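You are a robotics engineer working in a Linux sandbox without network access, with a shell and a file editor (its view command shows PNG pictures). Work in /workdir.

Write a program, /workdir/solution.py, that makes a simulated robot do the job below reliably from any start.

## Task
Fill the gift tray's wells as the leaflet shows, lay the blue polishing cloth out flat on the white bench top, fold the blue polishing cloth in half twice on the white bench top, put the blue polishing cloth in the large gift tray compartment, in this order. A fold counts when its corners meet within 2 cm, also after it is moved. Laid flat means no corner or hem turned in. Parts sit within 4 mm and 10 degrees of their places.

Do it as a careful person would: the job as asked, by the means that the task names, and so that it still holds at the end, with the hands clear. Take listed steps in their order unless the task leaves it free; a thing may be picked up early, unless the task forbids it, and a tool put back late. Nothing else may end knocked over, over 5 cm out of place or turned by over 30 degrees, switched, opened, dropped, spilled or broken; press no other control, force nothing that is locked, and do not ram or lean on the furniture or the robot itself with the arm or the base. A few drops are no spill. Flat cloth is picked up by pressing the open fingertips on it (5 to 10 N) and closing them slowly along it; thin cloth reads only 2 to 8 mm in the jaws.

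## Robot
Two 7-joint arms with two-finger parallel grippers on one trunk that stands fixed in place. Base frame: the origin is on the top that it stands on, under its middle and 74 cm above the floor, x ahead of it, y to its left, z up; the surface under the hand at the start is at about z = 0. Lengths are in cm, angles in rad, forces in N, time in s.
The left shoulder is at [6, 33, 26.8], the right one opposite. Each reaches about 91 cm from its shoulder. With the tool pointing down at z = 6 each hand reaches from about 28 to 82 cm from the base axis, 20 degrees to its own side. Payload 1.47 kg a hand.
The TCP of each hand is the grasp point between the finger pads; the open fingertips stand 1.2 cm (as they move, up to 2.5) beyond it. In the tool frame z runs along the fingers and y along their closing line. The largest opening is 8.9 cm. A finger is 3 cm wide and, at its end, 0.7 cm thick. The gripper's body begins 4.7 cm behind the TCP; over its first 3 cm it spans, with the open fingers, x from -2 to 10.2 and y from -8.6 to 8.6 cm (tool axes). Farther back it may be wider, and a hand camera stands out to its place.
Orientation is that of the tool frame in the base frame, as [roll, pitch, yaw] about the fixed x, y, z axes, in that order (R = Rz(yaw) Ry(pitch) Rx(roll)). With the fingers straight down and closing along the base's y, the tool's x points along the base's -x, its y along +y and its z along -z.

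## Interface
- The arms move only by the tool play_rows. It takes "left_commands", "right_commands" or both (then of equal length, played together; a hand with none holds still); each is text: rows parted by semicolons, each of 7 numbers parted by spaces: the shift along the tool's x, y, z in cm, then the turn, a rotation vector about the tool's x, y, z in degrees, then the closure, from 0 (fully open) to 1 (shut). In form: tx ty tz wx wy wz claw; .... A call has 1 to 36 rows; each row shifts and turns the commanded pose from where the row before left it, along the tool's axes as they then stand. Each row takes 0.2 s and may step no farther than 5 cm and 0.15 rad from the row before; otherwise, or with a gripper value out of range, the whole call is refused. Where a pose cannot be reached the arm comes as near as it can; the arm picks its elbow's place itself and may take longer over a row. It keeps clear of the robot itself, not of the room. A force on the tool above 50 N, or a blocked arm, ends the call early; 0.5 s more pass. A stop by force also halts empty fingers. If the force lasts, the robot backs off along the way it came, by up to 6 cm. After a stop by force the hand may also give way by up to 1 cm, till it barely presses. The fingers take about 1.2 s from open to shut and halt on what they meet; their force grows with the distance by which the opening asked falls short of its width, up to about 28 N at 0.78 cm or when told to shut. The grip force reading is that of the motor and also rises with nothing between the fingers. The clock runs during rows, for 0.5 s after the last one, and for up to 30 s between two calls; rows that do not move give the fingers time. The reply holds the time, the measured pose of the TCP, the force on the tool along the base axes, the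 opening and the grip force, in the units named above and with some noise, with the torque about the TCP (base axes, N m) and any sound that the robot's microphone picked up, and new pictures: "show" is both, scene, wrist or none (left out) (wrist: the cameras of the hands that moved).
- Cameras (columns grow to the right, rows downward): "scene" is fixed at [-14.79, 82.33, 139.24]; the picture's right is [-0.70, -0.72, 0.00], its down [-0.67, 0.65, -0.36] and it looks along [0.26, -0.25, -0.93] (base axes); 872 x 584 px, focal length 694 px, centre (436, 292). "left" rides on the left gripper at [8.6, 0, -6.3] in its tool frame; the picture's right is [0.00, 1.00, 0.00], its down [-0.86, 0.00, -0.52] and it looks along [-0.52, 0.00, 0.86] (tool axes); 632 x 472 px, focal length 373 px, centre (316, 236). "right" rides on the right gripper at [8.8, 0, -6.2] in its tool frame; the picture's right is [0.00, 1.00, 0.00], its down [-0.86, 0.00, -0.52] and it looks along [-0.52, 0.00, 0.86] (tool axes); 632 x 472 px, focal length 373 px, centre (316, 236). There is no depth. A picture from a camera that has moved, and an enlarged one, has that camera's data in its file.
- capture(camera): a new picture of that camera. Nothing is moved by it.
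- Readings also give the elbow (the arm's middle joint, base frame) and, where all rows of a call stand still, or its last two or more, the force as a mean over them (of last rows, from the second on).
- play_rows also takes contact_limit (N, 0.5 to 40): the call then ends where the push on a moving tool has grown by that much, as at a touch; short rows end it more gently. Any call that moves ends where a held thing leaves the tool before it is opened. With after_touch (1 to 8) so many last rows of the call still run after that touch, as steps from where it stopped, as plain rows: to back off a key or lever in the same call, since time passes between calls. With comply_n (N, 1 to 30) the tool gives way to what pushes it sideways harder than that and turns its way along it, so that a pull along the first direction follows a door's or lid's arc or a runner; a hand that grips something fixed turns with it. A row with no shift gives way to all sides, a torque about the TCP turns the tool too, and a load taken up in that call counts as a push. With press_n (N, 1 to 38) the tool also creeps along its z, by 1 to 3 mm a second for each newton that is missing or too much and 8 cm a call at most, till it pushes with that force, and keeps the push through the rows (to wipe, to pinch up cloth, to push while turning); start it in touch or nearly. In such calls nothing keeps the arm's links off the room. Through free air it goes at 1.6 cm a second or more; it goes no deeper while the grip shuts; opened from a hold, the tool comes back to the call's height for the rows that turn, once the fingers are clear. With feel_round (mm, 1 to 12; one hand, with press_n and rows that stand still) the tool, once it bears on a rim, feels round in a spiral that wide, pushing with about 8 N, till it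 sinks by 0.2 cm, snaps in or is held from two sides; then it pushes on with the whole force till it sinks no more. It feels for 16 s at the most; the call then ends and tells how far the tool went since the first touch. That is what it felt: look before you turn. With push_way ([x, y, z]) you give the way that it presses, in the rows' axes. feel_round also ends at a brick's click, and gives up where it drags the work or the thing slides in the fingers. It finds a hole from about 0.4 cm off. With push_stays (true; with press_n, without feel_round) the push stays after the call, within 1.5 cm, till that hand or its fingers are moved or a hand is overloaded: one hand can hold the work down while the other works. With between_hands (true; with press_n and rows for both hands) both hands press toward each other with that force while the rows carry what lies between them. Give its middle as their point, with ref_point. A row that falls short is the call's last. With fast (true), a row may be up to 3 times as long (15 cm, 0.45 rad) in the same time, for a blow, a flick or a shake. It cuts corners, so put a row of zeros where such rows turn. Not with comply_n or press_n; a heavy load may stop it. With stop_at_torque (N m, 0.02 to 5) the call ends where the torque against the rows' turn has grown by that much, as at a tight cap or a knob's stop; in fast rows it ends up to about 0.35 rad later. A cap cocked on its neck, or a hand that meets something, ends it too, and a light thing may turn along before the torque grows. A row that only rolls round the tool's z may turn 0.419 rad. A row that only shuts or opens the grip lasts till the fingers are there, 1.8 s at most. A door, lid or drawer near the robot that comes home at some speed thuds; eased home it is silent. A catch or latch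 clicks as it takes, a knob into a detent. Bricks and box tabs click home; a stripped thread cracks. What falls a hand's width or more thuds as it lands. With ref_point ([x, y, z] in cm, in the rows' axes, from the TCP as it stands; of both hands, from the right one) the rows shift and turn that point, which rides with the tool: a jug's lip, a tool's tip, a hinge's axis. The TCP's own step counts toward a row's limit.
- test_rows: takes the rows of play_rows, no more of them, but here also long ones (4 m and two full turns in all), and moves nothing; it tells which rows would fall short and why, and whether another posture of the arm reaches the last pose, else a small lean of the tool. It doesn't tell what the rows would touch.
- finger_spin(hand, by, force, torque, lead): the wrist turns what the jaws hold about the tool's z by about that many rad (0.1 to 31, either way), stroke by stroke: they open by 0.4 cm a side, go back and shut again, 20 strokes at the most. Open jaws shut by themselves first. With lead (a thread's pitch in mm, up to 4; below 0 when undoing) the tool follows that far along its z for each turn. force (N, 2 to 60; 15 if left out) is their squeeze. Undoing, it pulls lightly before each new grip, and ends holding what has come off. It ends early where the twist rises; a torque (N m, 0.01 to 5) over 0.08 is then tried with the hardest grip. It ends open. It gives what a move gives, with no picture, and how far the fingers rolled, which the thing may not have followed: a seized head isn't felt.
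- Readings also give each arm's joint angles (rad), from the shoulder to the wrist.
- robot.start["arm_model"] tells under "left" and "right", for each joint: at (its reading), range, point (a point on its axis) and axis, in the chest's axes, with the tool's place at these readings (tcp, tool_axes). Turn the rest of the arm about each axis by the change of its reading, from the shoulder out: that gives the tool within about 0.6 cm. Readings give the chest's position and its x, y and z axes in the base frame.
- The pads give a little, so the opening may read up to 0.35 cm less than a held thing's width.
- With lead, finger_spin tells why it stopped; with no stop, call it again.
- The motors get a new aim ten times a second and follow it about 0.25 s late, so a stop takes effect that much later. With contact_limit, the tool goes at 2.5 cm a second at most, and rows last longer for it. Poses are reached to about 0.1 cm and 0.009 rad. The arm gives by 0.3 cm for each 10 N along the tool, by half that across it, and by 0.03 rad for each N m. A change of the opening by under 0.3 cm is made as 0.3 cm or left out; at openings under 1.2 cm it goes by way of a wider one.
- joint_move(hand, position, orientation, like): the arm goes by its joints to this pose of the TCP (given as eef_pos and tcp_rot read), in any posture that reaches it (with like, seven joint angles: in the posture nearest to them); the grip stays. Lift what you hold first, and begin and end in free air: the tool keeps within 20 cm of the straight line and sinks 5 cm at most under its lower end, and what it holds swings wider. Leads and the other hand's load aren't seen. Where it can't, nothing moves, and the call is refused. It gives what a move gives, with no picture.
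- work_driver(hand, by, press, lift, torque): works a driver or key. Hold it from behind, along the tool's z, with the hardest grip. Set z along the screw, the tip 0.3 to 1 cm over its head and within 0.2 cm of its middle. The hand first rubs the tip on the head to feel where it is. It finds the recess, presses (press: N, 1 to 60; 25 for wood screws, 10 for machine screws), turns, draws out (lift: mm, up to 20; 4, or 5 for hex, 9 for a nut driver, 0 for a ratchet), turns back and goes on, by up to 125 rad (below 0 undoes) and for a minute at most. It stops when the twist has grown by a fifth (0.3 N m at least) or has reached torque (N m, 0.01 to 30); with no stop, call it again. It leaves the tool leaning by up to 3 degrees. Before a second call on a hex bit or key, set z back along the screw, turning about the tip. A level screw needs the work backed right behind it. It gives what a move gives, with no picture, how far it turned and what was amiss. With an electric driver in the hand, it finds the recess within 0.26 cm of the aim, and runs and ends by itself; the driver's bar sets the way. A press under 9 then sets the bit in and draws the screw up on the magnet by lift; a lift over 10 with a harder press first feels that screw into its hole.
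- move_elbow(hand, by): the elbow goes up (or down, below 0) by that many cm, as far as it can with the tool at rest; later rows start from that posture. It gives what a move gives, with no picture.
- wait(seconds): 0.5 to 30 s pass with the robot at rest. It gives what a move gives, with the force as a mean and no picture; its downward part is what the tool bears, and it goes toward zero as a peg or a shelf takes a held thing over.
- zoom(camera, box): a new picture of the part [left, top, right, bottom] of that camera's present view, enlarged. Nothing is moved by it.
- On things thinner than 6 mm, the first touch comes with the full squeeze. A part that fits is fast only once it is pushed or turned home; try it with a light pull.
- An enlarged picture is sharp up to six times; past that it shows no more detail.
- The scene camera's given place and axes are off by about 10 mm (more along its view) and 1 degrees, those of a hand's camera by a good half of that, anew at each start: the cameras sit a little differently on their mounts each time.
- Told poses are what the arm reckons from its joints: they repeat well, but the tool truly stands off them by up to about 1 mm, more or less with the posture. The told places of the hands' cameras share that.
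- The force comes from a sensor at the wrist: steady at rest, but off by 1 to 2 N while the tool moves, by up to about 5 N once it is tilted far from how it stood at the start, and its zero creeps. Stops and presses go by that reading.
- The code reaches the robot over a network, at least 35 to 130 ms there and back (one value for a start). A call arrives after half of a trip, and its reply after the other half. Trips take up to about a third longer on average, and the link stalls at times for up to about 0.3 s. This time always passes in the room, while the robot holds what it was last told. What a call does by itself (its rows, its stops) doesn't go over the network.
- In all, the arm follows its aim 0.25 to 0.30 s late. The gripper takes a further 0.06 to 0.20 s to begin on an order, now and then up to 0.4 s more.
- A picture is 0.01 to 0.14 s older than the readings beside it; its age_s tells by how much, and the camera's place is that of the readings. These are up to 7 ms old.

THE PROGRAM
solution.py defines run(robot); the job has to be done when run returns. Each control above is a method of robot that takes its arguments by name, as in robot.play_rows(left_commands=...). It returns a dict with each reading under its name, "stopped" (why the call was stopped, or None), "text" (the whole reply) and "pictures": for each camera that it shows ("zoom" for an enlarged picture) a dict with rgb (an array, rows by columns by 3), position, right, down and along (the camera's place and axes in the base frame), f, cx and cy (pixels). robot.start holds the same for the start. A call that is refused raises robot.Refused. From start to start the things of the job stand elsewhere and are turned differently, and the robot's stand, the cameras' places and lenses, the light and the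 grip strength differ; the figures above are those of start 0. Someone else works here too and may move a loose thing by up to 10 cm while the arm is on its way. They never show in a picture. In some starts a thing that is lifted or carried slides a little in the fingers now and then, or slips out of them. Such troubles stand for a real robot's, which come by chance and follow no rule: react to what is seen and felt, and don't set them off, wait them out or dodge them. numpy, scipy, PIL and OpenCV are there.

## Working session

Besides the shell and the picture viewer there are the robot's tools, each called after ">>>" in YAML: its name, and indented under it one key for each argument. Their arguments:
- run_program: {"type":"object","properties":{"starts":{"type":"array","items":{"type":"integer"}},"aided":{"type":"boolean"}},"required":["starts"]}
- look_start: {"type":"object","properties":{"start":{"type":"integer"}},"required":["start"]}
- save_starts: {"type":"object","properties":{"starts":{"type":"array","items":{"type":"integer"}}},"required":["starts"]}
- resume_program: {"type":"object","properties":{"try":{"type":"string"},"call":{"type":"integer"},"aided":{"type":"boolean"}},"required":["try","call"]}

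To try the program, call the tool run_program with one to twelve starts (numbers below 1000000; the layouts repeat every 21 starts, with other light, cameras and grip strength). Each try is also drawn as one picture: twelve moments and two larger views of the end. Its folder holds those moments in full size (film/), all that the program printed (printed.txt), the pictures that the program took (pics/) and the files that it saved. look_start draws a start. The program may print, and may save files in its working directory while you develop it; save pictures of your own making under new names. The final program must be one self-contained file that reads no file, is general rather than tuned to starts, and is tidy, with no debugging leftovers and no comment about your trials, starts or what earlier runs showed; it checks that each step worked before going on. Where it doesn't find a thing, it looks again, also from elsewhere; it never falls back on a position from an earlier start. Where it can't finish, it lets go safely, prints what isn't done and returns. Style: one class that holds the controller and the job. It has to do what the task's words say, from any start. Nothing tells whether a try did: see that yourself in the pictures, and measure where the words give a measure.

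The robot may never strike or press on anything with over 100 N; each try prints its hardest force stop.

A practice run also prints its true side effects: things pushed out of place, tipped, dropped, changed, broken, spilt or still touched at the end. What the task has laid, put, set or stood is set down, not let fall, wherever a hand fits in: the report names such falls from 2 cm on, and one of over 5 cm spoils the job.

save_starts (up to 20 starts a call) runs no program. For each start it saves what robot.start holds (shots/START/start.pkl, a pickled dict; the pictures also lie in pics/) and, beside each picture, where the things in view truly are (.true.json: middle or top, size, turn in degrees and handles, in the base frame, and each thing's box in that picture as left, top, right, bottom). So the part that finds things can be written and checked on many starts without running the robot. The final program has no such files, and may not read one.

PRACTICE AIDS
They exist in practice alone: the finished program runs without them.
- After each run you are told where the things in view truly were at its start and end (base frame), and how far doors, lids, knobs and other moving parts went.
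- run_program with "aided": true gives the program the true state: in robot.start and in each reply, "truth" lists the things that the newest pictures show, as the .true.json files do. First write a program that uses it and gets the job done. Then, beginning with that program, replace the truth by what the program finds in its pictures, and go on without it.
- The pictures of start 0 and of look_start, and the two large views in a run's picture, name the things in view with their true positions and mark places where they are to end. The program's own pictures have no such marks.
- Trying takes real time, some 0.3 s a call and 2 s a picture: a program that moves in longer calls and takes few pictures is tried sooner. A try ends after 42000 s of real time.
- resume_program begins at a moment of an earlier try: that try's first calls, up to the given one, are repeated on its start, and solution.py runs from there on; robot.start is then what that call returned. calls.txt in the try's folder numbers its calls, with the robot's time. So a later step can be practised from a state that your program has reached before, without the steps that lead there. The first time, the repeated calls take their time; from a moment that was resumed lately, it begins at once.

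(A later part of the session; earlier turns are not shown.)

```bash
cd /workdir && cat src/00_head.py src/60_cloth.py
```

```text
"""Pack a gift set: seat six parts in the tray, then spread, fold and stow the cloth.

Lengths are in cm and angles in degrees. A hand pose is the vector
[x, y, z, yaw, lean_x, lean_y]: yaw is the heading that the hand's camera looks along,
and lean is the way and the angle by which the wrist leans from upright.
"""
from contextlib import contextmanager, suppress
from types import SimpleNamespace

import cv2
import numpy as np
from scipy.optimize import least_squares
from scipy.spatial.transform import Rotation

STEPS = ["filling the wells", "laying the cloth out flat", "folding it twice", "putting it in the large compartment"]

# The robot.
LEFT, RIGHT = "left", "right"
OTHER = {LEFT: RIGHT, RIGHT: LEFT}
SHOULDER = {LEFT: np.array([6.0, 33.0, 26.8]), RIGHT: np.array([6.0, -33.0, 26.8])}
LINKS = np.array([[0, 0, 0], [0, 0, 0], [0, 0, 29.3], [5.25, 0, 0], [-7.75, 0, 34.26], [0, 0, 0], [-7.6, 0, 9.7], [0, 0, 14.98]])
JOINT_SENSE = {LEFT: np.array([-1, 1, -1, 1, -1, 1, -1]), RIGHT: np.ones(7)}
JOINT_RANGE = np.array([[-3.0, -2.0, -3.0, 0.6, -3.0, -1.6, -2.9], [3.0, 2.0, 3.0, 3.15, 3.0, 3.0, 2.9]])
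ARM_SPHERES = [  # link, centre in that link's frame, radius
    [3, 0, -2, 0, 7.5], [3, -7.75, -2, 1.3, 6.0], [3, -7.75, 0, 8.3, 5.2], [3, -7.75, 0, 12, 5.0],
    [4, 0, 0, -19, 5.0], [4, 0, -1, -16, 4.8], [4, 0, -2, -13, 4.8], [4, 0, -3.5, -10, 4.7], [4, 0, -5, -7, 4.6],
    [4, 0, -5, -3.5, 4.6], [4, 0, -5, 0, 4.6], [5, 0, 0, 0, 4.8], [5, -3.8, 0, 0, 4.6],
    [7, 0, 0, -27, 4.4], [7, 0, 0, -23.5, 4.4], [7, 0, 0, -20, 4.4], [7, 0, 0, -16, 4.4],
    [7, 0, -2, -11, 4.0], [7, 0, 2, -11, 4.0], [7, 5.5, 0, -10, 1.5], [7, 8.7, 0, -6.3, 2.3], [7, 10, 0, -8.4, 2.4]]
OPEN = 8.9

# The fixed room: walls and the window sill that overhangs the bench.
BACK_WALL_X, SIDE_WALL_Y, FRONT_EDGE_X = 63.6, 103.0, -4.4
SILL = np.array([[42.0, -200.0, 36.3], [70.0, 29.7, 39.6]])

# The leaflet's dark drawings, as [leftward, up its slope] from the middle of its foot.
LEAFLET_SLOPE = np.array([0.454, 0.0, 0.891])
LEAFLET_DRAWINGS = np.array([[[11.5, 12.9], [4.4, 11.0], [8.5, 1.5], [15.8, 4.0]],
                             [[-6.8, 11.7], [-13.1, 11.7], [-13.1, 1.3], [-6.8, 1.3]],
                             [[14.3, 24.2], [8.7, 22.8], [12.2, 14.6], [17.8, 16.2]]])

# The tray, in its own frame: x points from the large compartment to the wells.
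TRAY_HALF, TRAY_RIM, FOAM_TOP, TRAY_FLOOR = np.array([16.25, 10.0]), 2.2, 1.52, 0.45
COMPARTMENT = np.array([-6.25, 0.0])

# The leaflet's plan in the order of its steps: the part, its well's middle and half its width.
WELLS = [SimpleNamespace(kind=kind, xy=np.array(xy), half=half) for kind, xy, half in [
    ("brooch", (12.7, -6.4), 1.87), ("phial", (12.7, 0.0), 1.37), ("pot", (12.7, 6.4), 2.1),
    ("thimble", (6.6, 0.0), 1.04), ("ring", (6.6, 6.4), 2.1), ("ring", (6.6, -6.4), 2.1)]]

# Each part's size, and the [z, radius] outlines of its coloured piece and of the rest, where that may bound the colour.
PARTS = {kind: SimpleNamespace(width=width, height=height, profile=profile, rest=rest) for kind, width, height, profile, rest in [
    ("brooch", 3.6, 2.5, [[2.38, 1.2], [2.53, 1.11]], None),
    ("phial", 2.6, 5.2, [[0.0, 1.05], [3.2, 1.27]], [[3.82, 0.92], [5.1, 0.95]]),
    ("pot", 4.0, 3.1, [[2.0, 1.87], [2.58, 1.95]], None),
    ("thimble", 2.0, 2.7, [[-0.2, 0.84], [2.3, 0.82]], None),
    ("ring", 4.0, 2.8, [[2.52, 2.01], [2.6, 2.01]], [[0.05, 2.0], [2.6, 2.01]])]}
GRASP_HEIGHT, CARRY_LIFT = 1.2, 4.6

# Where the hands wait and look from, and how far aside they go to look again.
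HOME = {LEFT: np.array([32.0, 58.0, 24.0, -135.0, 0.0, 0.0]), RIGHT: np.array([27.0, -4.0, 26.0, -120.0, 0.0, 0.0])}
PARKED = np.array([30.0, -30.0, 24.0, -150.0, 0.0, 0.0])
SURVEY_POSES = [[22, 70, 32, 0, -22, 0], [32, 52, 34, -90, 0, -18], [20, 83, 34, -90, 0, -18]]
NUDGES = [(0.0, 0.0), (-5.0, -9.0), (6.0, -3.0)]

# The cloth is worked in the lane: the strip of bench, as [x, y, heading], that both hands reach.
CLOTH_SIDE, FOLD_GRIP, OVERHANG = 28.7, 11.5, 3.0
CORNER_SIDE = 2.3  # how far off its middle, toward its loose corners, the folded cloth is gripped
FLAT_TOLERANCES = np.linspace(0.65, 1.15, 24)  # what a flat corner may lack, in each round of spreading
CLOTH_TRIES = 4
LANE = np.array([34.7, 25.0, -24.0])
SIDE = {LEFT: 1, RIGHT: -1}
LOOKOUTS = {LEFT: [[32, 22, 44, -114, -9, -19], [41, 38, 44, -114, -7, -15], [24, 62, 40, -90, 0, -16], [8, 72, 40, -90, 0, 0]],
            RIGHT: [[29, 23, 28, -90, 0, -10], [29, 12, 26, -255, 0, 0]]}

    # ------------------------------------------------------------------ handling cloth

    def see_cloth(self, hand=LEFT, whole=True, first=()):
        """The cloth's shape, from as many views as it takes to see some or the whole of it."""
        known, cloth = 0, None
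        self.go_home(hand)
        for view in self.look_from(hand, np.array([*first, *LOOKOUTS[hand]], float)):
            cells, places = cloth_cells(view)
            known = np.where(known == 0, np.sign(cells), known)
            mask = largest_patch(cv2.morphologyEx(np.uint8(known > 0), cv2.MORPH_OPEN, np.ones((3, 3))))
            unseen = (cv2.dilate(mask, np.ones((9, 9))) > 0) & cv2.erode(np.uint8(known == 0), np.ones((3, 3)))
            cloth = shape_of(mask, places) if mask.sum() > 3000 else None
            if cloth and not (whole and unseen.any()):
                break
        self.go_home(hand)
        if cloth is None:
            raise RuntimeError("the cloth wasn't found")
        return cloth

    def tips(self, hand):
        """The hand's pose, with the place of its shut fingertips for that of the TCP."""
        pose = self.pose(hand)
        return np.r_[pose[:3] + fingertip(0.2) * axes_of(pose)[:, 2], pose[3:]]

    def steer(self, hands, waypoints, step=2.5, opening=None):
        """Lead the fingertips through waypoints (one per hand in each), turning and leaning the wrists as the room demands."""
        def rated(tips):
            poses = [[tip_pose(tip, max(tip[2], 0.1 + 0.025 * length(tip[4:])), tip[3], tip[4:], opening or self.width(hand))
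                      for hand, tip in zip(hands, pair)] for pair in tips]
            paths = dict(zip(hands, self.steps([np.array([*map(self.pose, hands)]), *np.array(poses)], step).swapaxes(0, 1)))
            margins = self.margins(paths, opening)
            cost = (np.maximum(0.4 - margins, 0) ** 2).sum() + 0.01 * abs(tips - waypoints).sum()
            return SimpleNamespace(tips=tips, paths=paths, cost=cost, least=margins.min())

        best = rated(np.array(waypoints))
        for _ in range(400):
            if best.least > 0:
                break
            tips = best.tips.copy()
            tips[self.random.integers(len(tips)), self.random.integers(len(hands)), 3:] += self.random.normal(0, [2, 4, 4])
            best = min(best, rated(tips), key=lambda option: option.cost)
        if best.least < -0.8:
            raise RuntimeError("no room to move the cloth")
        self.follow(best.paths, opening)

    def touch_down(self, tips, yaws, depth, opening, stroke, hover=4.5):
        """Set the fingertips on tips of the cloth, the inner finger this deep in, with room for an inward stroke."""
        ways = {}
        for hand, tip in tips.items():
            inward = toward(tip.inward)
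            xy = tip.xy + (depth - opening / 2) * inward
            lows = [self.unwound(hand, tip_pose(xy, 0.9, tip.inward + turn, width=opening)) for turn in (-90, 90, -100, -110, -70)]
            plans = [[tip_pose(xy, hover, low[3], low[4:] + lean, opening), low, shifted(low, stroke * inward, -0.7)]
                     for low in lows for lean in [(0, 0), (-12, 0), (-22, 4), (9, -5)]]
            costs = [abs(wrap(low[3] - yaws[hand])) / 30 + abs(wrap(low[3] - tip.inward, 90)) / 10 for _, low, _ in plans]
            ways[hand] = self.best_way(hand, plans, opening, costs=np.array(costs), least=-0.7)[:2]
            self.travel(hand, ways[hand][0], opening)
        self.play({hand: np.linspace(*way, int(1.6 * hover))[1:] for hand, way in ways.items()}, contact_limit=4)
        self.play({hand: np.linspace(way[1], shifted(way[1], z=-1.5), 6) for hand, way in ways.items()}, contact_limit=3)

    def pinch(self, spots, opening, sweep):
        """Press on the bench and close the fingers slowly, moving inward by this share of what they close."""
        openings = np.r_[[opening] * 3, np.arange(opening, 1.1, -0.4), 0, 0, 0]
        sweeps = sweep * (opening - np.r_[opening, openings[:-1]])
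        self.play({hand: [shifted(self.pose(hand), by * toward(spot.inward)) for by in sweeps] for hand, spot in spots.items()},
                  openings, press_n=8)
        return self.holds_cloth(spots)

    def bite(self, tips, yaws, depth=3.3, hover=4.5):
        """Pinch up the very edge of the cloth: the outer finger sweeps it against the inner.

        Tells whether all hands hold some; if not, all let go again.
        """
        opening = depth + 1.3
        self.touch_down(tips, yaws, depth, opening, opening / 2, hover)
        if self.pinch(tips, opening, 0.5):
            return True
        self.lay_edge({hand: tip.inward + 180 for hand, tip in tips.items()})
        return False

    def holds_cloth(self, hands):
        return min(map(self.width, hands)) > 0.08

    def lift_off(self, hands):
        """Raise the fingers, leaning the wrists homeward and so away from the sill."""
        starts = {hand: self.tips(hand) for hand in hands}
        self.steer(hands, [[pose_at(start, max(z, start[2]), start[3], start[4:] + lean * unit(HOME[hand][:2] - start[:2]))
                            for hand, start in starts.items()] for z, lean in [(1.5, 0), (2.5, 10), (5.0, 18)]])

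    def lay_edge(self, outwards):
        """Let go of the tips and nudge them over outward, then stroke out the crease that the pinch has left."""
        starts = {hand: self.tips(hand) for hand in outwards}
        self.play({hand: [self.pose(hand)] * 2 for hand in outwards}, 4.0)
        self.steer(outwards, [[pose_at(starts[hand][:2] + out * toward(way), z, starts[hand][3]) for hand, way in outwards.items()]
                              for out, z in [(2.5, 1.3), (2.5, 2.0), (-1.5, 2.0)]], 0.8)
        with suppress(RuntimeError):
            self.stroke({hand: SimpleNamespace(xy=starts[hand][:2] + 3.8 * toward(way), inward=way + 180) for hand, way in outwards.items()})
        self.lift_off(outwards)

    def stroke(self, tips, depth=6.0):
        """Hold the cloth down with the inner finger while the outer one, opening, skims over the tip."""
        openings = np.r_[[1.3] * 5, np.arange(1.3, depth + 0.5, 0.4), [depth + 0.5] * 3]
        asides, paths = np.array([0, 3, -3, 6, -6]), {}
        for hand, tip in tips.items():
            inward, yaw = toward(tip.inward), self.pose(hand)[3]
            ways = [[tip_pose(tip.xy + (depth - opening / 2) * inward, z, yaw + wrap(tip.inward + 90 - yaw, 180),
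                              turned([np.degrees(0.25 / (opening + 0.7)), aside], tip.inward), opening)
                     for z, opening in [(1.6, 1.3), (0.75, 1.3), *((0.35, opening) for opening in openings)]] for aside in asides]
            paths[hand] = self.best_way(hand, ways, 4.0, costs=0.5 * abs(asides), least=-0.7)
        self.follow({hand: [*np.linspace(self.pose(hand), path[0], 6), *np.linspace(*path[:2], 4)] for hand, path in paths.items()}, 1.3)
        self.play({hand: path[2:] for hand, path in paths.items()}, openings, press_n=4)

    def release(self, hands):
        self.play({hand: [self.pose(hand)] for hand in hands}, 4.5)
        self.lift_off(hands)

    # ------------------------------------------------------------------ spreading the cloth

    @staticmethod
    def abreast(along, z, apart, yaws, splay=0.0, back=0.0):
        """Fingertip poses side by side in the lane, with yaws counted from it and the wrists leaning apart and back."""
        middle = min(0.0, 12 - apart / 2) * (along > 0)
        return [pose_at(in_lane(along, middle + side * apart / 2), z, LANE[2] + yaw, turned([-back, side * splay], LANE[2]))
                for side, yaw in zip(SIDE.values(), yaws)]

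    def hands_apart(self):
        return length(self.tips(LEFT)[:3] - self.tips(RIGHT)[:3])

    def hang(self, yaws, most):
        """Lift the cloth over the near end of the lane and draw it taut, this far at most. Gives its width there."""
        apart = np.clip(self.hands_apart() - 3, 17.0, 20.0)
        lift = [[raised(self.tips(hand), 3.0) for hand in SIDE], self.abreast(-7, 14, apart, yaws, 20)]
        self.steer(SIDE, lift * (self.tips(LEFT)[2] < 14).item() + [self.abreast(-16, 29, apart, yaws, 30)])
        for hand in SIDE:
            if self.twist(hand) > 0.9:
                self.now.update(self.robot.move_elbow(hand=hand, by=30))
        way, gains = toward(LANE[2] + 90), np.arange(0.0, (most - apart) / 2, 0.2)
        taut = self.play({hand: [shifted(self.pose(hand), SIDE[hand] * gain * way) for gain in gains] for hand in SIDE}, contact_limit=2.0)
        if not self.holds_cloth(SIDE):
            raise RuntimeError("the cloth slipped out of the fingers")
        return self.hands_apart() - 1.0 * taut

    def draw_out(self, cloth):
        """Let the cloth hang from one tip and lay it out lengthwise, so that a corner trails behind."""
        tips = [tip_of(cloth, cloth.outline @ toward(angle)) for angle in range(0, 360, 30)]
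        tips.sort(key=lambda tip: max(0, abs(length(tip.xy - SHOULDER[LEFT][:2]) - 33) - 9) - length(tip.xy - cloth.middle) + self.random.normal())
        self.travel(RIGHT, PARKED)
        for tip in tips:
            with suppress(RuntimeError):
                self.bite({LEFT: tip}, {LEFT: -120}, hover=7.5)
                break
        if self.opening[LEFT] > 0:
            raise RuntimeError("the cloth couldn't be pinched")
        yaw = LANE[2] - 70
        self.steer([LEFT], [[raised(self.tips(LEFT), 9)], [pose_at((31, 37), 42, yaw)], [pose_at((30, 6), 42, yaw)]], 3.5)
        self.steer([LEFT], [[pose_at(xy, z, yaw)] for xy, z in [((30, 9), 36), ((32, 42), 4), ((32.5, 48), 1)]])

    def take_trailing_corner(self, hand, yaw, depths, reach):
        for depth in depths:
            cloth = self.see_cloth(hand, whole=False)
            if self.bite({hand: tip_of(cloth, reach(cloth.outline))}, {hand: yaw}, depth, 6.0):
                return
        raise RuntimeError("a corner of the cloth couldn't be pinched")

    def lay_by_hem(self, hanging=(-90, -90), landing=(-45, -135)):
        """With two neighbouring corners in hand, let the cloth hang and lay it down the lane."""
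        apart = self.hang(hanging, 26.0)
        way = [(-14, 26, 0, 30), (-9, 22, 0, 30), (0, 12, 0.25, 25), (7, 5, 0.7, 12), (10.8, 2, 1, 0)]
        self.steer(SIDE, [self.abreast(along, z, apart - share, np.add(hanging, share * np.subtract(landing, hanging)), splay)
                          for along, z, share, splay in way])
        self.lay_edge({hand: LANE[2] + yaw + 90 for hand, yaw in zip(SIDE, landing)})

    def open_out(self, cloth):
        """Find two neighbouring corners by letting the cloth hang, and lay it out from them.

        Hung from any point, its lowest point is a corner; hung from both, it is a neighbour of that corner.
        """
        self.draw_out(cloth)
        self.take_trailing_corner(RIGHT, -170, (3.5, 4.2, 4.9), lambda outline: length(outline - self.tips(LEFT)[:2]))
        yaws = (-70, -120)
        apart = self.hang(yaws, 29.0)
        self.steer(SIDE, [self.abreast(along, z, apart, yaws, splay, back)
                          for along, z, splay, back in [(-15, 20, 25, 0), (1, 7, 10, 10), (14, 1, 0, 20)]])
        self.release([LEFT])
        self.take_trailing_corner(LEFT, LANE[2] - 90, (3.3, 3.8, 4.4), lambda outline: -outline @ toward(LANE[2]))
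        self.lay_by_hem((-90, -180), (-45, -180))

    def stand_back(self):
        """Lay any cloth that is held down the lane, and go home."""
        holding = [hand for hand in SIDE if self.opening[hand] == 0]
        if any(self.tips(hand)[2] > 4 for hand in holding):
            ends = dict(zip(SIDE, self.abreast(9, 2, np.clip(self.hands_apart() - 2, 17, 24), (-70, -130))))
            self.steer(holding, [[ends[hand] for hand in holding]])
        if holding:
            self.release(holding)
        low = [hand for hand in SIDE if self.tips(hand)[2] < 3.0]
        if low:
            self.lift_off(low)
        for hand in (RIGHT, LEFT):
            self.go_home(hand)

    def lay_again(self, cloth):
        """Take the two near corners, which trailed last time, and lay the cloth out from them."""
        corners = dict(zip(SIDE, corners_of(cloth)[:1:-1]))
        if self.bite(corners, {hand: LANE[2] - 90 - 45 * SIDE[hand] for hand in SIDE}):
            self.lay_by_hem()

    @contextmanager
    def hand_at(self, hand, flaw):
        """Bring a hand in low from the middle of the lane, so as to pass under the sill, and take it back the same way."""
        self.go_home(OTHER[hand])
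        if self.twist(hand) > 0.7:
            self.go_home(hand)
        hub, start, end = in_lane(-1.5), *(flaw.xy + inside * toward(flaw.inward) for inside in (7.7, 3.0))
        stops = [(xy, z, lean_to_reach(xy) * (hand == LEFT)) for xy, z in [(hub, 4), (hub, 2), (start, 1), (end, 0)]]
        yaws = [self.unwound(hand, pose_at(start, 0, flaw.inward + turn))[3] for turn in (-90, 90)]
        above = self.best_way(hand, [[tip_pose(xy, z, yaw, lean) for xy, z, lean in stops] for yaw in yaws], 1.3)[0]
        self.travel(hand, above, 1.3)
        way = [[pose_at(hub, 2.4, above[3])], [pose_at(start, 2.0, above[3], stops[2][2])]]
        self.steer([hand], way)
        try:
            yield
        finally:
            self.steer([hand], [*way[::-1], [pose_at(hub, 5.0, above[3], 18 * unit(HOME[hand][:2] - hub))]], opening=1.3)

    def stroke_out(self, hand, flaw):
        """Unroll a flap that lies on top of the cloth, or as much of it as the fingers span."""
        self.stroke({hand: SimpleNamespace(xy=flaw.xy + max(0, 2 * flaw.lack - 6.6) * toward(flaw.inward), inward=flaw.inward)}, 8.3)
        self.steer([hand], [[raised(self.tips(hand), 2.9)]])

    def smooth_hems(self, cloth):
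        """Stroke each turned-in hem of the opened cloth for as long as that helps. Gives its new shape."""
        for turn in (0, 90, -90):
            before = np.inf
            while cloth.area > 0.8 * CLOTH_SIDE ** 2:
                flaws = hem_flaws(cloth, turn)
                lack = sum(flaw.lack for flaw in flaws)
                if not 0 < lack < 0.75 * before:
                    break
                for flaw in flaws:
                    hand = RIGHT if max(flaw.xy + 4 * toward(flaw.inward)) < 30 else LEFT
                    with suppress(RuntimeError), self.hand_at(hand, flaw):
                        self.stroke_out(hand, flaw)
                self.stand_back()
                before, cloth = lack, self.see_cloth()
        return cloth

    def along_diagonal(self, corner, places, opening=None):
        """Lead the left fingertips, closing along a corner's diagonal, through places of [depth, height] on it."""
        yaw = self.pose(LEFT)[3] + wrap(corner.inward + 90 - self.pose(LEFT)[3], 180)
        spots = [(corner.xy + depth * toward(corner.inward), z) for depth, z in places]
        self.steer([LEFT], [[pose_at(xy, z, yaw, lean_to_reach(xy))] for xy, z in spots], 1.2, opening)

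    def see_corner(self, corner):
        """Look at a corner from close by: across its tip for what it lacks, and from farther in for the tip's height."""
        sights = []
        for depth in (3.0, 0.4):
            self.along_diagonal(corner, [(corner.lack + depth, 2.3)] * 2, 7.5)
            view = self.look(LEFT)
            cells, places = top_view(view, view.blue * view.clear, self.pose(LEFT)[:2], 7, 0.0, 0.05)
            mask = largest_patch(cv2.morphologyEx(np.uint8(cells > 0.15), cv2.MORPH_OPEN, np.ones((3, 3))))
            if not mask.any():
                raise RuntimeError("the cloth's corner wasn't where it had been seen")
            seen = corner_flaw(shape_of(mask, places), corner.inward + 180)
            sights.append([seen.xy @ toward(seen.inward) + seen.lack, view.origin[:2] @ toward(seen.inward)])
        parallax, baseline = np.diff(sights, axis=0)[0]
        seen.height = view.origin[2] * parallax / max(parallax - baseline, 1.0)
        return seen

    def uncurl(self, corner):
        """Take a raised tip by its faces and turn it over like a page, which bends its crease the other way."""
        depth = np.interp(corner.lack, [1.1, 2.0], [0.3, 1.6])
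        self.along_diagonal(corner, [(depth, 2.3)] * 4 + [(depth, 0.6)], 3.4)
        openings = np.r_[np.arange(3.4, 1.1, -0.4), 0, 0, 0]
        sweeps = 1.7 - np.r_[3.4, openings[:-1]] / 2
        self.play({LEFT: [shifted(self.pose(LEFT), by * toward(corner.inward)) for by in sweeps]}, openings)
        if self.holds_cloth([LEFT]):
            self.along_diagonal(corner, [(3, 2), (10, 2.4), *[(11, 0.5)] * 3, (10, 2.4), (3, 2), (2.2, 1.6)])
        self.grip(LEFT, 3.4)
        self.along_diagonal(corner, [(2.2, 2.3)])

    def sharpen(self, corner):
        """Stroke out a turned corner and uncurl a raised one. Gives what it lacks in the end."""
        with suppress(RuntimeError), self.hand_at(LEFT, corner):
            corner = self.see_corner(corner)
            for _ in range(3):
                before = corner.lack
                if corner.lack > (1.35 if corner.height > 0.75 else 0.85):
                    self.stroke_out(LEFT, corner)
                    corner = self.see_corner(corner)
                if 0.45 < corner.lack < 2.2 and corner.height > (0.75 if corner.lack > 0.75 else 1.25):
                    self.uncurl(corner)
                    corner = self.see_corner(corner)
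                if corner.lack > before - 0.15:
                    break
        return corner.lack

    def lies_low(self, corner, tolerance):
        """Whether a corner is neither turned in nor raised, so that it won't catch on the bench in the fold."""
        with suppress(RuntimeError), self.hand_at(LEFT, corner):
            corner = self.see_corner(corner)
            return max(corner.lack, corner.height - 0.15) < tolerance
        return False

    def fold_reach(self, frame):
        """How far from the flat cloth's middle the left hand has room to pinch it for the fold; None if it has none."""
        for reach in FOLD_GRIP - np.array([0.0, 0.7, 1.4]):
            pinch = tip_pose(frame.middle + turned([0, reach], frame.heading), 0.2, frame.heading - 90)
            if self.margin({LEFT: [pinch, pinch]}, 4.0) > 0.2:
                return reach
        return None

    def lies_flat(self, cloth, tolerance):
        """Whether the cloth lies square and at its full size in the lane, with room for the hands to fold it."""
        frame = frame_of(cloth)
        lack = max([frame.stray - 1.0, *(flaw.lack for turn in (0, 90, 180, 270) for flaw in hem_flaws(cloth, turn))])
        in_place = length(frame.middle - LANE[:2]) < 5.0 and self.fold_reach(frame) is not None
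        return in_place and lack < tolerance + 0.6 and frame.skew < 2.2

    def finish_off(self, cloth, tolerance):
        """Put right the hems and corners of the opened cloth. Tells whether it then lies flat."""
        cloth = self.smooth_hems(cloth)
        left, right = corners_of(cloth)[:2]
        corners = [corner_flaw(cloth, heading(left.xy - right.xy) + turn) for turn in (-45, -135, 45, 135)]
        if max([self.sharpen(corner) for corner in corners[:2]]) > tolerance + 0.15:
            return False
        return self.lies_flat(self.see_cloth(), tolerance) and all(self.lies_low(corner, tolerance) for corner in corners[2:])

    def spread_cloth(self):
        """Work the cloth until it lies flat in the lane, and give its frame."""
        layings = 0
        for tolerance in self.tolerances:
            self.stand_back()
            cloth = self.see_cloth()
            if cloth.area > 0.8 * CLOTH_SIDE ** 2:
                flat = self.finish_off(cloth, tolerance)
                self.stand_back()
                cloth = self.see_cloth()
                if flat and self.lies_flat(cloth, tolerance):
                    return frame_of(cloth)
            corners = corners_of(cloth)
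            opened = cloth.area > 0.49 * CLOTH_SIDE ** 2 and length(corners[2].xy - corners[3].xy) > 18
            layings = layings + 1 if opened and layings < (9 if cloth.area > 0.9 * CLOTH_SIDE ** 2 else 3) else 0
            try:
                (self.lay_again if layings else self.open_out)(cloth)
            except RuntimeError:
                layings *= 3
        raise RuntimeError("the cloth couldn't be laid flat")
```

View /workdir/tmp/a.png

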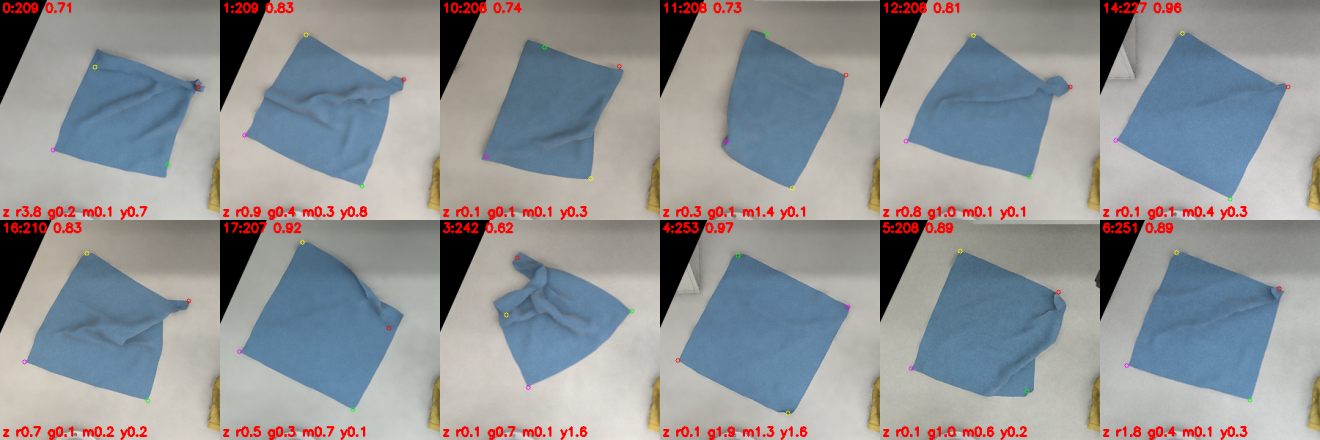

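```bash
cd /workdir && cat src/70_fold.py src/80_job.py src/50_parts.py
```

```text
    # ------------------------------------------------------------------ folding and stowing the cloth

    def fold_lengthwise(self, frame):
        """Pinch up the cloth along its middle so that it hangs double, and draw it down with its hems trailing."""
        way = heading([1, -1, -1, 1] @ frame.corners) - 90
        reaches = {LEFT: self.fold_reach(frame), RIGHT: -FOLD_GRIP}
        apart = reaches[LEFT] - reaches[RIGHT]
        spots = {hand: SimpleNamespace(xy=frame.middle + turned([0, reach], way), inward=way) for hand, reach in reaches.items()}
        self.touch_down(spots, dict.fromkeys(SIDE, way - 90), 2.0, 4.0, 0.0)
        if not self.pinch(spots, 4.0, 0.0):
            raise RuntimeError("the cloth's middle couldn't be pinched")
        self.steer(SIDE, [[raised(self.tips(hand), 3.0) for hand in SIDE], self.abreast(4, 10, apart, (-90, -90), 5)], 1.8)
        arc = [(9.5, 14.5, 8, 14), (8.5, 13, 8, 13), (3.5, 11.6, 8, 10), (-1.5, 10, 8, 10), (-5.3, 7, 10, 15), (-8, 3.5, 15, 17), (-9.3, 1.2, 17, 20)]
        self.steer(SIDE, [self.abreast(along, z, apart, (-90, -90), splay, back) for along, z, splay, back in arc], 1.5)
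        self.slip_off(SIDE, -toward(LANE[2]), 1.0)

    def slide(self, *places):
        """Press on the folded cloth and slide it through places of [x, y, heading of its leading side]."""
        def pressing(x, y, lead):
            lean = np.interp(length([x, y] - SHOULDER[LEFT][:2]), [15, 28], [25, 0])
            return tip_pose((x, y), 0.3 + 1.5 * np.sin(np.radians(lean)), lead - 270, lean * toward(lead - 90), 5.0)

        flat = self.steps([pose_at(place, 0, place[2]) for place in [*places[:1] * 4, *places]], 2.0, 5.0)
        path = np.array([pressing(*pose[[0, 1, 3]]) for pose in flat])
        if self.margin({LEFT: path}, 5.0) < -0.7:
            raise RuntimeError("no room to slide the cloth")
        self.travel(LEFT, shifted(path[0], z=2.0), 5.0)
        self.lower(LEFT, path[0][2] - 0.6, 3, 0.25)
        self.play({LEFT: shifted(path, z=self.pose(LEFT)[2] - path[0][2])}, press_n=7)
        self.play({LEFT: [shifted(self.pose(LEFT), z=z) for z in (0.7, 1.5, 1.5, 1.5)]})
        self.lift_off([LEFT])

    def see_folded(self, folds, about, xy=None):
        """The frame of the cloth, which should lie folded so many times, lengthwise along about this heading."""
        close = [pose_at(np.add(xy, [0, aside]), 32, -90, (0, lean)) for aside, lean in [(7, -10), (11, 0)] if xy is not None]
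        frame = frame_of(self.see_cloth(first=close), about)
        if frame.stray > 2.5 or abs(frame.sides - CLOTH_SIDE / np.array([2, folds, 2, folds])).max() > 2.5:
            raise RuntimeError("the cloth isn't folded neatly")
        return frame

    def slide_to_edge(self, frame):
        """Slide the folded cloth between the arm's foot and the tray, till its frame's near side overhangs the bench.

        Gives the middles of that side and of the opposite one.
        """
        foot = SHOULDER[LEFT][1] + 6.3
        y = min(foot + 11.0, (foot + min(self.on_tray([-16.25, -10.0])[1], self.on_tray([-5.0, -10.0])[1])) / 2)
        size = frame.sides[1::2].mean()
        for tried in range(6):
            far, way = frame.corners[:2].mean(0), toward(frame.heading)
            spot, goal = np.r_[far - (size - 7) * way, frame.heading + 180], [FRONT_EDGE_X - OVERHANG + 7, y, 180]
            if (abs(spot - goal) < np.array([0.5, 1.5, 5]) * (1 + tried / 4)).all():
                return far - size * way, far
            places = [[31, 38, 95], [22, y - 6, 140], [17, y - 2, 165], [13, y, 180]] if spot[0] > 27 else [goal]
            self.slide(spot, *places)
            frame = self.see_folded(round(CLOTH_SIDE / size), 0, (places[-1][0] + size / 2 - 4, y))
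        raise RuntimeError("the cloth couldn't be slid to the edge")

    def take_overhang(self, y):
        """Grip the overhanging cloth by its faces, flat enough to clamp all its layers. Gives the place of the grip."""
        def beside(out, aside, z, lean):
            return tip_pose((FRONT_EDGE_X - out, y + aside), z, -90, (-lean, 0))

        self.travel(LEFT, beside(7.5, 0, 8, 60), 6.0)
        for aside, z in [(0, 0.1), (-1.2, -0.6), (0.8, 0.7), (-2.3, 0.1), (-0.5, -0.9)]:
            self.move(LEFT, beside(7.5, aside, 1.0, 78))
            self.play({LEFT: self.steps([self.pose(LEFT), beside(0.7, aside, z, 78)], 1.0)}, contact_limit=4)
            self.grip(LEFT, 0.0, 6)
            self.grip(LEFT, 0.0, 2)
            if self.holds_cloth([LEFT]) and self.width(LEFT) < 0.6:
                return self.tips(LEFT)[:2]
            self.grip(LEFT, 6.0)
        self.move(LEFT, beside(7.5, 0, 1.0, 78), beside(7.5, 0, 8, 60))
        raise RuntimeError("the overhanging cloth couldn't be gripped")

    def fold_across(self, near, far):
        """Lay the doubled cloth's overhanging end on its other end."""
        start = self.take_overhang(near[1] + CORNER_SIDE)
        change = far + (start - near) * [-1, 1] - [0.3, 0] - start
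        arc = [(0.06, 3.5, -60), (0.24, 8, -35), (0.5, 9.5, -5), (0.8, 7.3, 22), (1, 3.8, 40), (1, 1.6, 45)]
        self.steer([LEFT], [[pose_at(start + share * change, z, -90, (lean, 1.5 * z - 2))] for share, z, lean in arc], 1.8)
        self.slip_off([LEFT], toward(0), 1.0)
        self.pat(far + [[-1.8, 0], [-1.8, 5.2]])

    def slip_off(self, hands, out, rise):
        """Open the leaning hands a little, and draw their lower fingers out from under the cloth."""
        ways = []
        for pose in map(self.pose, hands):
            across = axes_of(pose)[:, 1]
            freed = pose + np.r_[0.9 * np.sign(across[2]) * across, 0, 0, 0]
            ways.append([pose, pose, freed, freed, shifted(freed, 3.2 * out, rise), shifted(freed, 4.2 * out, 5.5)])
        self.follow(dict(zip(hands, self.steps(np.swapaxes(ways, 0, 1), 0.7).swapaxes(0, 1))), 1.8)

    def pat(self, places):
        """Press the folded cloth's layers together at these places."""
        for xy in places:
            above = tip_pose(xy, 5.0, -90)
            self.travel(LEFT, above, 1.3)
            self.lower(LEFT, above[2] - 4.7, 3, 0.3)
            self.move(LEFT, above)

    def lay_in_tray(self, near):
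        """Lift the cloth by its overhanging back, and draw it down into the compartment with its corners trailing."""
        y = self.take_overhang(near[1] + CORNER_SIDE)[1]
        self.move(LEFT, tip_pose((-3, y), 6, -90, (-55, 0)), tip_pose((2, y + 3), 14, -90, (-20, 14)), pose_at((7, 62), 21, -90), step=2.5)
        out = toward(self.tray[2] + 180)
        arc = [(8, 1, 18.5, 0), (9.3, 1, 13.6, 0), (8.8, 1, 12.3, 0), (5, 0.8, 11.4, 5), (1, 0.4, 10.2, 20),
               (-3, -0.1, 7.6, 35), (-5.4, -0.5, 4.5, 38), (-6, -0.7, 2, 38)]
        way = [tip_pose(self.on_tray(COMPARTMENT + [x, y - near[1] + aside]), z, self.tray[2] - 90, lean * out) for x, aside, z, lean in arc]
        self.move(LEFT, way[0])
        self.move(LEFT, *way[1:], step=1.5)
        self.slip_off([LEFT], out, 3.0)
        self.pat(self.on_tray(COMPARTMENT + [[-6.3, -4], [-6.3, 4], [4, 4.7]]))

    # ------------------------------------------------------------------ the job

    def pack_cloth(self):
        """One go at the cloth's three steps, each checked by eye."""
        self.done = 1
        frame = self.spread_cloth()
        self.done = 2
        self.fold_lengthwise(frame)
        self.stand_back()
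        near, far = self.slide_to_edge(self.see_folded(1, LANE[2] - 90))
        self.fold_across(near, far)
        frame = self.see_folded(2, 0, far - [5, 0])
        self.done = 3
        self.survey()
        self.lay_in_tray(self.slide_to_edge(frame)[0])
        frame = self.see_folded(2, self.tray[2], self.on_tray(COMPARTMENT))
        if length(frame.middle - self.on_tray(COMPARTMENT)) > 3.5:
            raise RuntimeError("the cloth doesn't lie within the compartment")
        self.done = 4

    def work(self):
        self.find_bearings()
        self.fill_wells()
        self.go_home(LEFT)
        del self.clutter["cloth"]
        for _ in range(CLOTH_TRIES - 1):
            with suppress(RuntimeError):
                return self.pack_cloth()
        self.pack_cloth()

    def run(self):
        """Do the job; where it can't be finished, let go safely and tell what isn't done."""
        try:
            self.work()
        except Exception as trouble:
            print(f"Stopped, because {trouble}. Not done: {'; '.join(STEPS[self.done:])}.")
            with suppress(RuntimeError, self.robot.Refused):
                self.stand_back()


def run(robot):
    GiftPacker(robot).run()

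    # ------------------------------------------------------------------ filling the wells

    def look_from(self, hand, poses, opening=OPEN):
        """Views from those of the poses that are free."""
        for pose in poses:
            if self.margin({hand: [pose, pose]}) > 0.5:
                self.travel(hand, pose, opening)
                yield self.look(hand)

    def best_way(self, hand, ways, width, ignore=(), costs=0.0, least=-0.3):
        """Of several ways, one that has room and needs little turning of the wrist."""
        margins = np.array([self.margin({hand: way}, width, ignore) for way in ways])
        turns = np.array([abs(way[0][3] - self.pose(hand)[3]) + 10 * length(way[0][4:]) for way in ways])
        best = np.argmax(np.minimum(margins, 1.2) - turns / 800 - costs - 99 * (margins < least))
        if margins[best] < least:
            raise RuntimeError(f"no room for the {hand} hand")
        return ways[best]

    def survey(self, nudge=(0.0, 0.0), opening=OPEN):
        """Look over the bench, and find the leaflet, the tray and the cloth."""
        poses = [shifted(np.array(pose, float), nudge) for pose in SURVEY_POSES]
        views = list(self.look_from(LEFT, poses, opening))
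        leaflet, tray = find_leaflet(views), find_tray(views)
        self.leaflet = self.leaflet if leaflet is None else leaflet
        if tray is not None and (self.tray is None or length((tray - self.tray) * [1, 1, 0.2]) > 1.5):
            self.tray = tray
        if len(self.filled) < len(WELLS):
            self.clutter["cloth"] = max((heap_cylinders(view, view.blue > 0.15, 6.5) for view in views), key=len)
        return views

    def find_bearings(self):
        """Learn where everything stands, and how the left camera sits."""
        self.go_home(RIGHT)
        view = self.look(RIGHT)
        self.clutter["laundry"] = heap_cylinders(view, view.yellow > 0.2, 12.0)
        for nudge in NUDGES:
            views = self.survey(nudge)
            if self.tray is None or self.leaflet is None:
                continue
            wells = self.on_tray([9.6, 0.0])
            sides = [pose_at(wells + 1.5 * toward(yaw), z, yaw) for yaw, z in [(0, 10), (-90, 13), (-250, 13), (-180, 10)]]
            views += self.look_from(LEFT, sides)
            if self.calibrate(views):
                for view in views:
                    self.take_stock(view)
                return
        raise RuntimeError("the tray and its leaflet weren't found")

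    def seek(self, kind):
        """A loose part of this kind; where none is known, look for it anew, from other places each time."""
        fallen = []
        for nudge in [None, *NUDGES, *NUDGES]:
            if fallen:
                self.topple_ring(fallen[0])
                self.go_home(LEFT)
            if nudge is not None:
                views = self.survey(nudge)
                self.loose = []
                for view in views:
                    self.take_stock(view)
                fallen = [xy for view in views if kind == "ring" for xy in self.green_spots(view)]
            for part in self.loose:
                if part.kind == kind:
                    return part
        raise RuntimeError(f"no upright {kind} was found")

    def topple_ring(self, xy):
        """Lay flat a ring that has fallen onto its rim: grip it by its faces, and tilt it past its balance."""
        thickness, stops = PARTS["ring"].height, [(0, 5, 0), (0, 2, 0), (0, 3, 0), (0, 3.2, 1), (0, 2.6, 1), (4.5, 6, 1)]
        for turn in (0, 90, 30, 120, 60, 150):
            ways = [[tip_pose(xy + out * side, z, yaw, 48 * side if tilted else lean, thickness) for out, z, tilted in stops]
                    for yaw in self.yaws_for(xy, turn)[::2] for side in toward([turn - 90, turn + 90]) for lean in [(0, 0), (-14, 5)]]
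            with suppress(RuntimeError):
                above, low, *tilting, away = self.best_way(LEFT, ways, OPEN)
                self.travel(LEFT, above, OPEN)
                self.lower(LEFT, low[2], 3, 0.5)
                self.grip(LEFT, thickness - 0.9, 5)
                if abs(self.width(LEFT) - thickness) < 0.4:
                    self.move(LEFT, *tilting, step=1.0)
                    self.grip(LEFT, thickness + 1.5, 3)
                    return self.move(LEFT, away, step=0.6)
                self.grip(LEFT, OPEN)
                self.move(LEFT, above)

    def yaws_for(self, xy, turn):
        """The yaws at which the left hand can take a round part, or a square one with this heading."""
        yaws = np.arange(0, 360, 15) if turn is None else turn + np.arange(0, 360, 90)
        return [self.unwound(LEFT, pose_at(xy, 0, yaw))[3] for yaw in yaws]

    def way_onto(self, part, opening):
        """From where the camera sees the part well, down to the grasp; askew only where there is no other room."""
        shape = PARTS[part.kind]

        def way(yaw, beyond, lean, last):
            return [tip_pose(part.xy + ahead * toward(yaw), part.floor + GRASP_HEIGHT + up, yaw, np.multiply(share, lean), shape.width)
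                    for ahead, up, share in [(beyond, CARRY_LIFT, 1), (0, CARRY_LIFT, 1), (0, 1.5, max(last, 0.7)), (0, 0, last)]]

        yaws, outward = self.yaws_for(part.xy, part.turn), unit(part.xy - SHOULDER[LEFT][:2])
        square = [way(yaw, beyond, lean, 0) for yaw in yaws
                  for beyond, lean in [(2, (0, 0)), (0, (0, -8)), (0, (-12, 5)), (0, (-25, 5))]]
        if part.turn is not None:
            yaws = yaws + self.yaws_for(part.xy, part.turn - 18) + self.yaws_for(part.xy, part.turn + 18)
        askew = [way(yaw, 0, lean, 0.7) for yaw in yaws for lean in (16 * outward, -16 * outward)]
        costs = np.repeat([0.0, 1.1], [len(square), len(askew)])
        return self.best_way(LEFT, square + askew, opening, ["tray"] * (part.floor > 0), costs)

    def held_place(self, view, hold):
        """How far ahead of the fingers' middle the held part is, by its near edge; None if that isn't seen."""
        pose, shape, capped = self.pose(LEFT), PARTS[hold.kind], hold.kind == "phial"
        z, radius = (shape.rest if capped else shape.profile)[0]
        ahead = np.arange(-1.0, 1.0, 0.01)
        strip = pose[:2] + turned(np.dstack(np.meshgrid(ahead - radius, np.linspace(-0.2, 0.2, 9))), pose[3])
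        colour, level = part_colour(view, hold.kind)
        shade = sample(view, np.clip(colour / level, 0.5, 1.2), at_height(strip, pose[2] - hold.drop + z)).mean(0)
        rise = np.convolve(np.gradient(shade), np.bartlett(21), "same") * (-1 if capped else 1)
        first = np.argmax(rise > 0.6 * rise.max())
        return ahead[rise[:first + 25].argmax()] if rise.max() > 0.15 else None

    def approach(self, kind, opening):
        """Go above a part of this kind and see it from there. Gives the part and the way down, if it is still there."""
        known = self.seek(kind)
        self.loose = [part for part in self.loose if part is not known]
        way = np.array(self.way_onto(known, opening))
        self.travel(LEFT, way[0], opening)
        for part in self.take_stock(self.look(LEFT)):
            turn = wrap(part.turn - known.turn, 90) if part.kind == kind == "brooch" else 0.0
            if part.kind == kind and length(part.xy - known.xy) < 0.6 and abs(turn) < 6:
                return part, way[1:] + pose_at(part.xy - known.xy, 0, turn)
        return None, None

    def pick_up(self, kind):
        """Grip a part of this kind and lift it. Gives how it is held, or None if that didn't work."""
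        width = PARTS[kind].width
        part, way = self.approach(kind, width + 1.5)
        if part is None:
            return None
        self.move(LEFT, way[0])
        if not self.play({LEFT: self.steps(way, 0.5, 4)}, contact_limit=4):
            self.move(LEFT, way[-1])
            self.grip(LEFT, width - 0.9, 3)
            view, pose = self.look(LEFT), self.pose(LEFT)
            hold = SimpleNamespace(kind=kind, drop=pose[2] - part.floor, ahead=(part.xy - pose[:2]) @ toward(pose[3]),
                                   turn=None if part.turn is None else pose[3] - wrap(part.turn - self.tray[2], 90))
            hold.seen = self.held_place(view, hold)
            hold.leeway = 0.38 if part.floor > 0 else 0.2  # gold mirrors the tray's lining, which shifts the edge seen
            hold.square = (length(pose[4:]) < 2 and self.width(LEFT) < width + 0.1
                           and hold.seen is not None and abs(hold.seen - hold.ahead) < 0.6)
            if self.width(LEFT) > width - 0.5:
                self.loose = [other for other in self.loose if other is not part]
                self.load[LEFT] = [[7, *(width / 2 - 0.5) * toward(angle), hold.drop - 0.5, 0.5] for angle in range(0, 360, 60)]
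                if not self.play({LEFT: self.steps(way[::-1], 1.5, 5)}):
                    return hold
        self.load[LEFT] = []
        self.grip(LEFT, width + 1.5)
        self.move(LEFT, way[0], step=1.5)
        return None

    def carry(self, goal):
        """Travel with a part in the left hand. Tells whether it is still there."""
        width = self.width(LEFT)
        stopped = self.play({LEFT: self.steps([self.pose(LEFT), *self.route(LEFT, goal, width)], 3.0)})
        return not stopped and self.width(LEFT) > width - 0.4

    def lower(self, hand, z, force, step=0.2):
        """Go down to the height z. Tells whether the hand touched something on the way."""
        pose = self.pose(hand)
        return self.play({hand: self.steps([pose, raised(pose, z)], step)}, contact_limit=force)

    def let_go(self, hold):
        self.load[LEFT] = []
        self.grip(LEFT, PARTS[hold.kind].width + 0.5)
        self.move(LEFT, raised(self.pose(LEFT), max(self.pose(LEFT)[2], hold.drop + CARRY_LIFT + 0.5)), step=1.5)

    def set_aside(self, hold):
        """Stand a badly held part in the empty compartment, to take it anew from there."""
        place = self.on_tray(COMPARTMENT + [2.0, 0.0])
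        if self.carry(self.unwound(LEFT, pose_at(place, hold.drop + CARRY_LIFT, self.pose(LEFT)[3]))):
            self.lower(LEFT, hold.drop + TRAY_FLOOR - 0.2, 3, 0.3)

    def insert(self, well, hold):
        """Lower the held part into its well, feeling for the opening if it meets the rim."""
        yaw, seat = self.pose(LEFT)[3], hold.drop + TRAY_FLOOR
        if hold.turn is not None:
            yaw += wrap(self.tray[2] - yaw, 90)
        for miss in [(0, 0), *(0.13 * toward(np.array([0, 180, 60, 240, 120, 300])))]:
            over = pose_at(self.on_tray(well.xy) + turned(np.subtract(miss, [hold.ahead, 0]), yaw), hold.drop + FOAM_TOP + 0.4, yaw)
            self.move(LEFT, raised(over, max(over[2], self.pose(LEFT)[2])), over, step=1.2)
            self.move(LEFT, over)
            self.lower(LEFT, seat - 0.3, 2.5, 0.12)
            if self.pose(LEFT)[2] < seat + 0.6:
                if self.pose(LEFT)[2] > seat + 0.15:
                    self.lower(LEFT, seat - 0.1, 5, 0.1)
                return True
            self.move(LEFT, over)
        self.move(LEFT, raised(over, hold.drop + CARRY_LIFT))
        return False

    def has_slid(self, view, hold):
        place = self.held_place(view, hold)
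        return place is None or abs(place - hold.seen) > hold.leeway

    def deliver(self, well, hold):
        """Carry the held part to its well and seat it, or else set it down safely."""
        for _ in range(3 if hold.square else 0):
            xy = self.on_tray(well.xy)
            yaws = self.yaws_for(xy, None if hold.turn is None else self.tray[2])
            ways = [[pose_at(xy + ahead * toward(yaw), hold.drop + up, yaw)
                     for ahead, up in [(2.5, CARRY_LIFT), (0, CARRY_LIFT), (0, TRAY_FLOOR)]] for yaw in yaws]
            twists = 0 if hold.turn is None else abs(wrap(np.array(yaws) - hold.turn))
            lookout = self.best_way(LEFT, ways, self.width(LEFT) + 0.6, ["tray"], twists / 300)[0]
            if not self.carry(lookout):
                break
            view = self.look(LEFT)
            if self.track_tray(view, well):
                if not self.has_slid(view, hold) and self.insert(well, hold):
                    self.let_go(hold)
                    self.move(LEFT, raised(lookout, 11.0))
                    return
                break
            self.survey(opening=None)
        if self.width(LEFT) > PARTS[hold.kind].width - 0.6:
            self.set_aside(hold)
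        self.let_go(hold)

    def fill_wells(self):
        for index, well in enumerate(WELLS):
            for _ in range(8):
                if index in self.filled:
                    break
                self.go_home(LEFT)
                hold = self.pick_up(well.kind)
                if hold:
                    self.deliver(well, hold)
                    self.take_stock(self.look(LEFT))
            if index not in self.filled:
                raise RuntimeError(f"the {well.kind} couldn't be seated")
```

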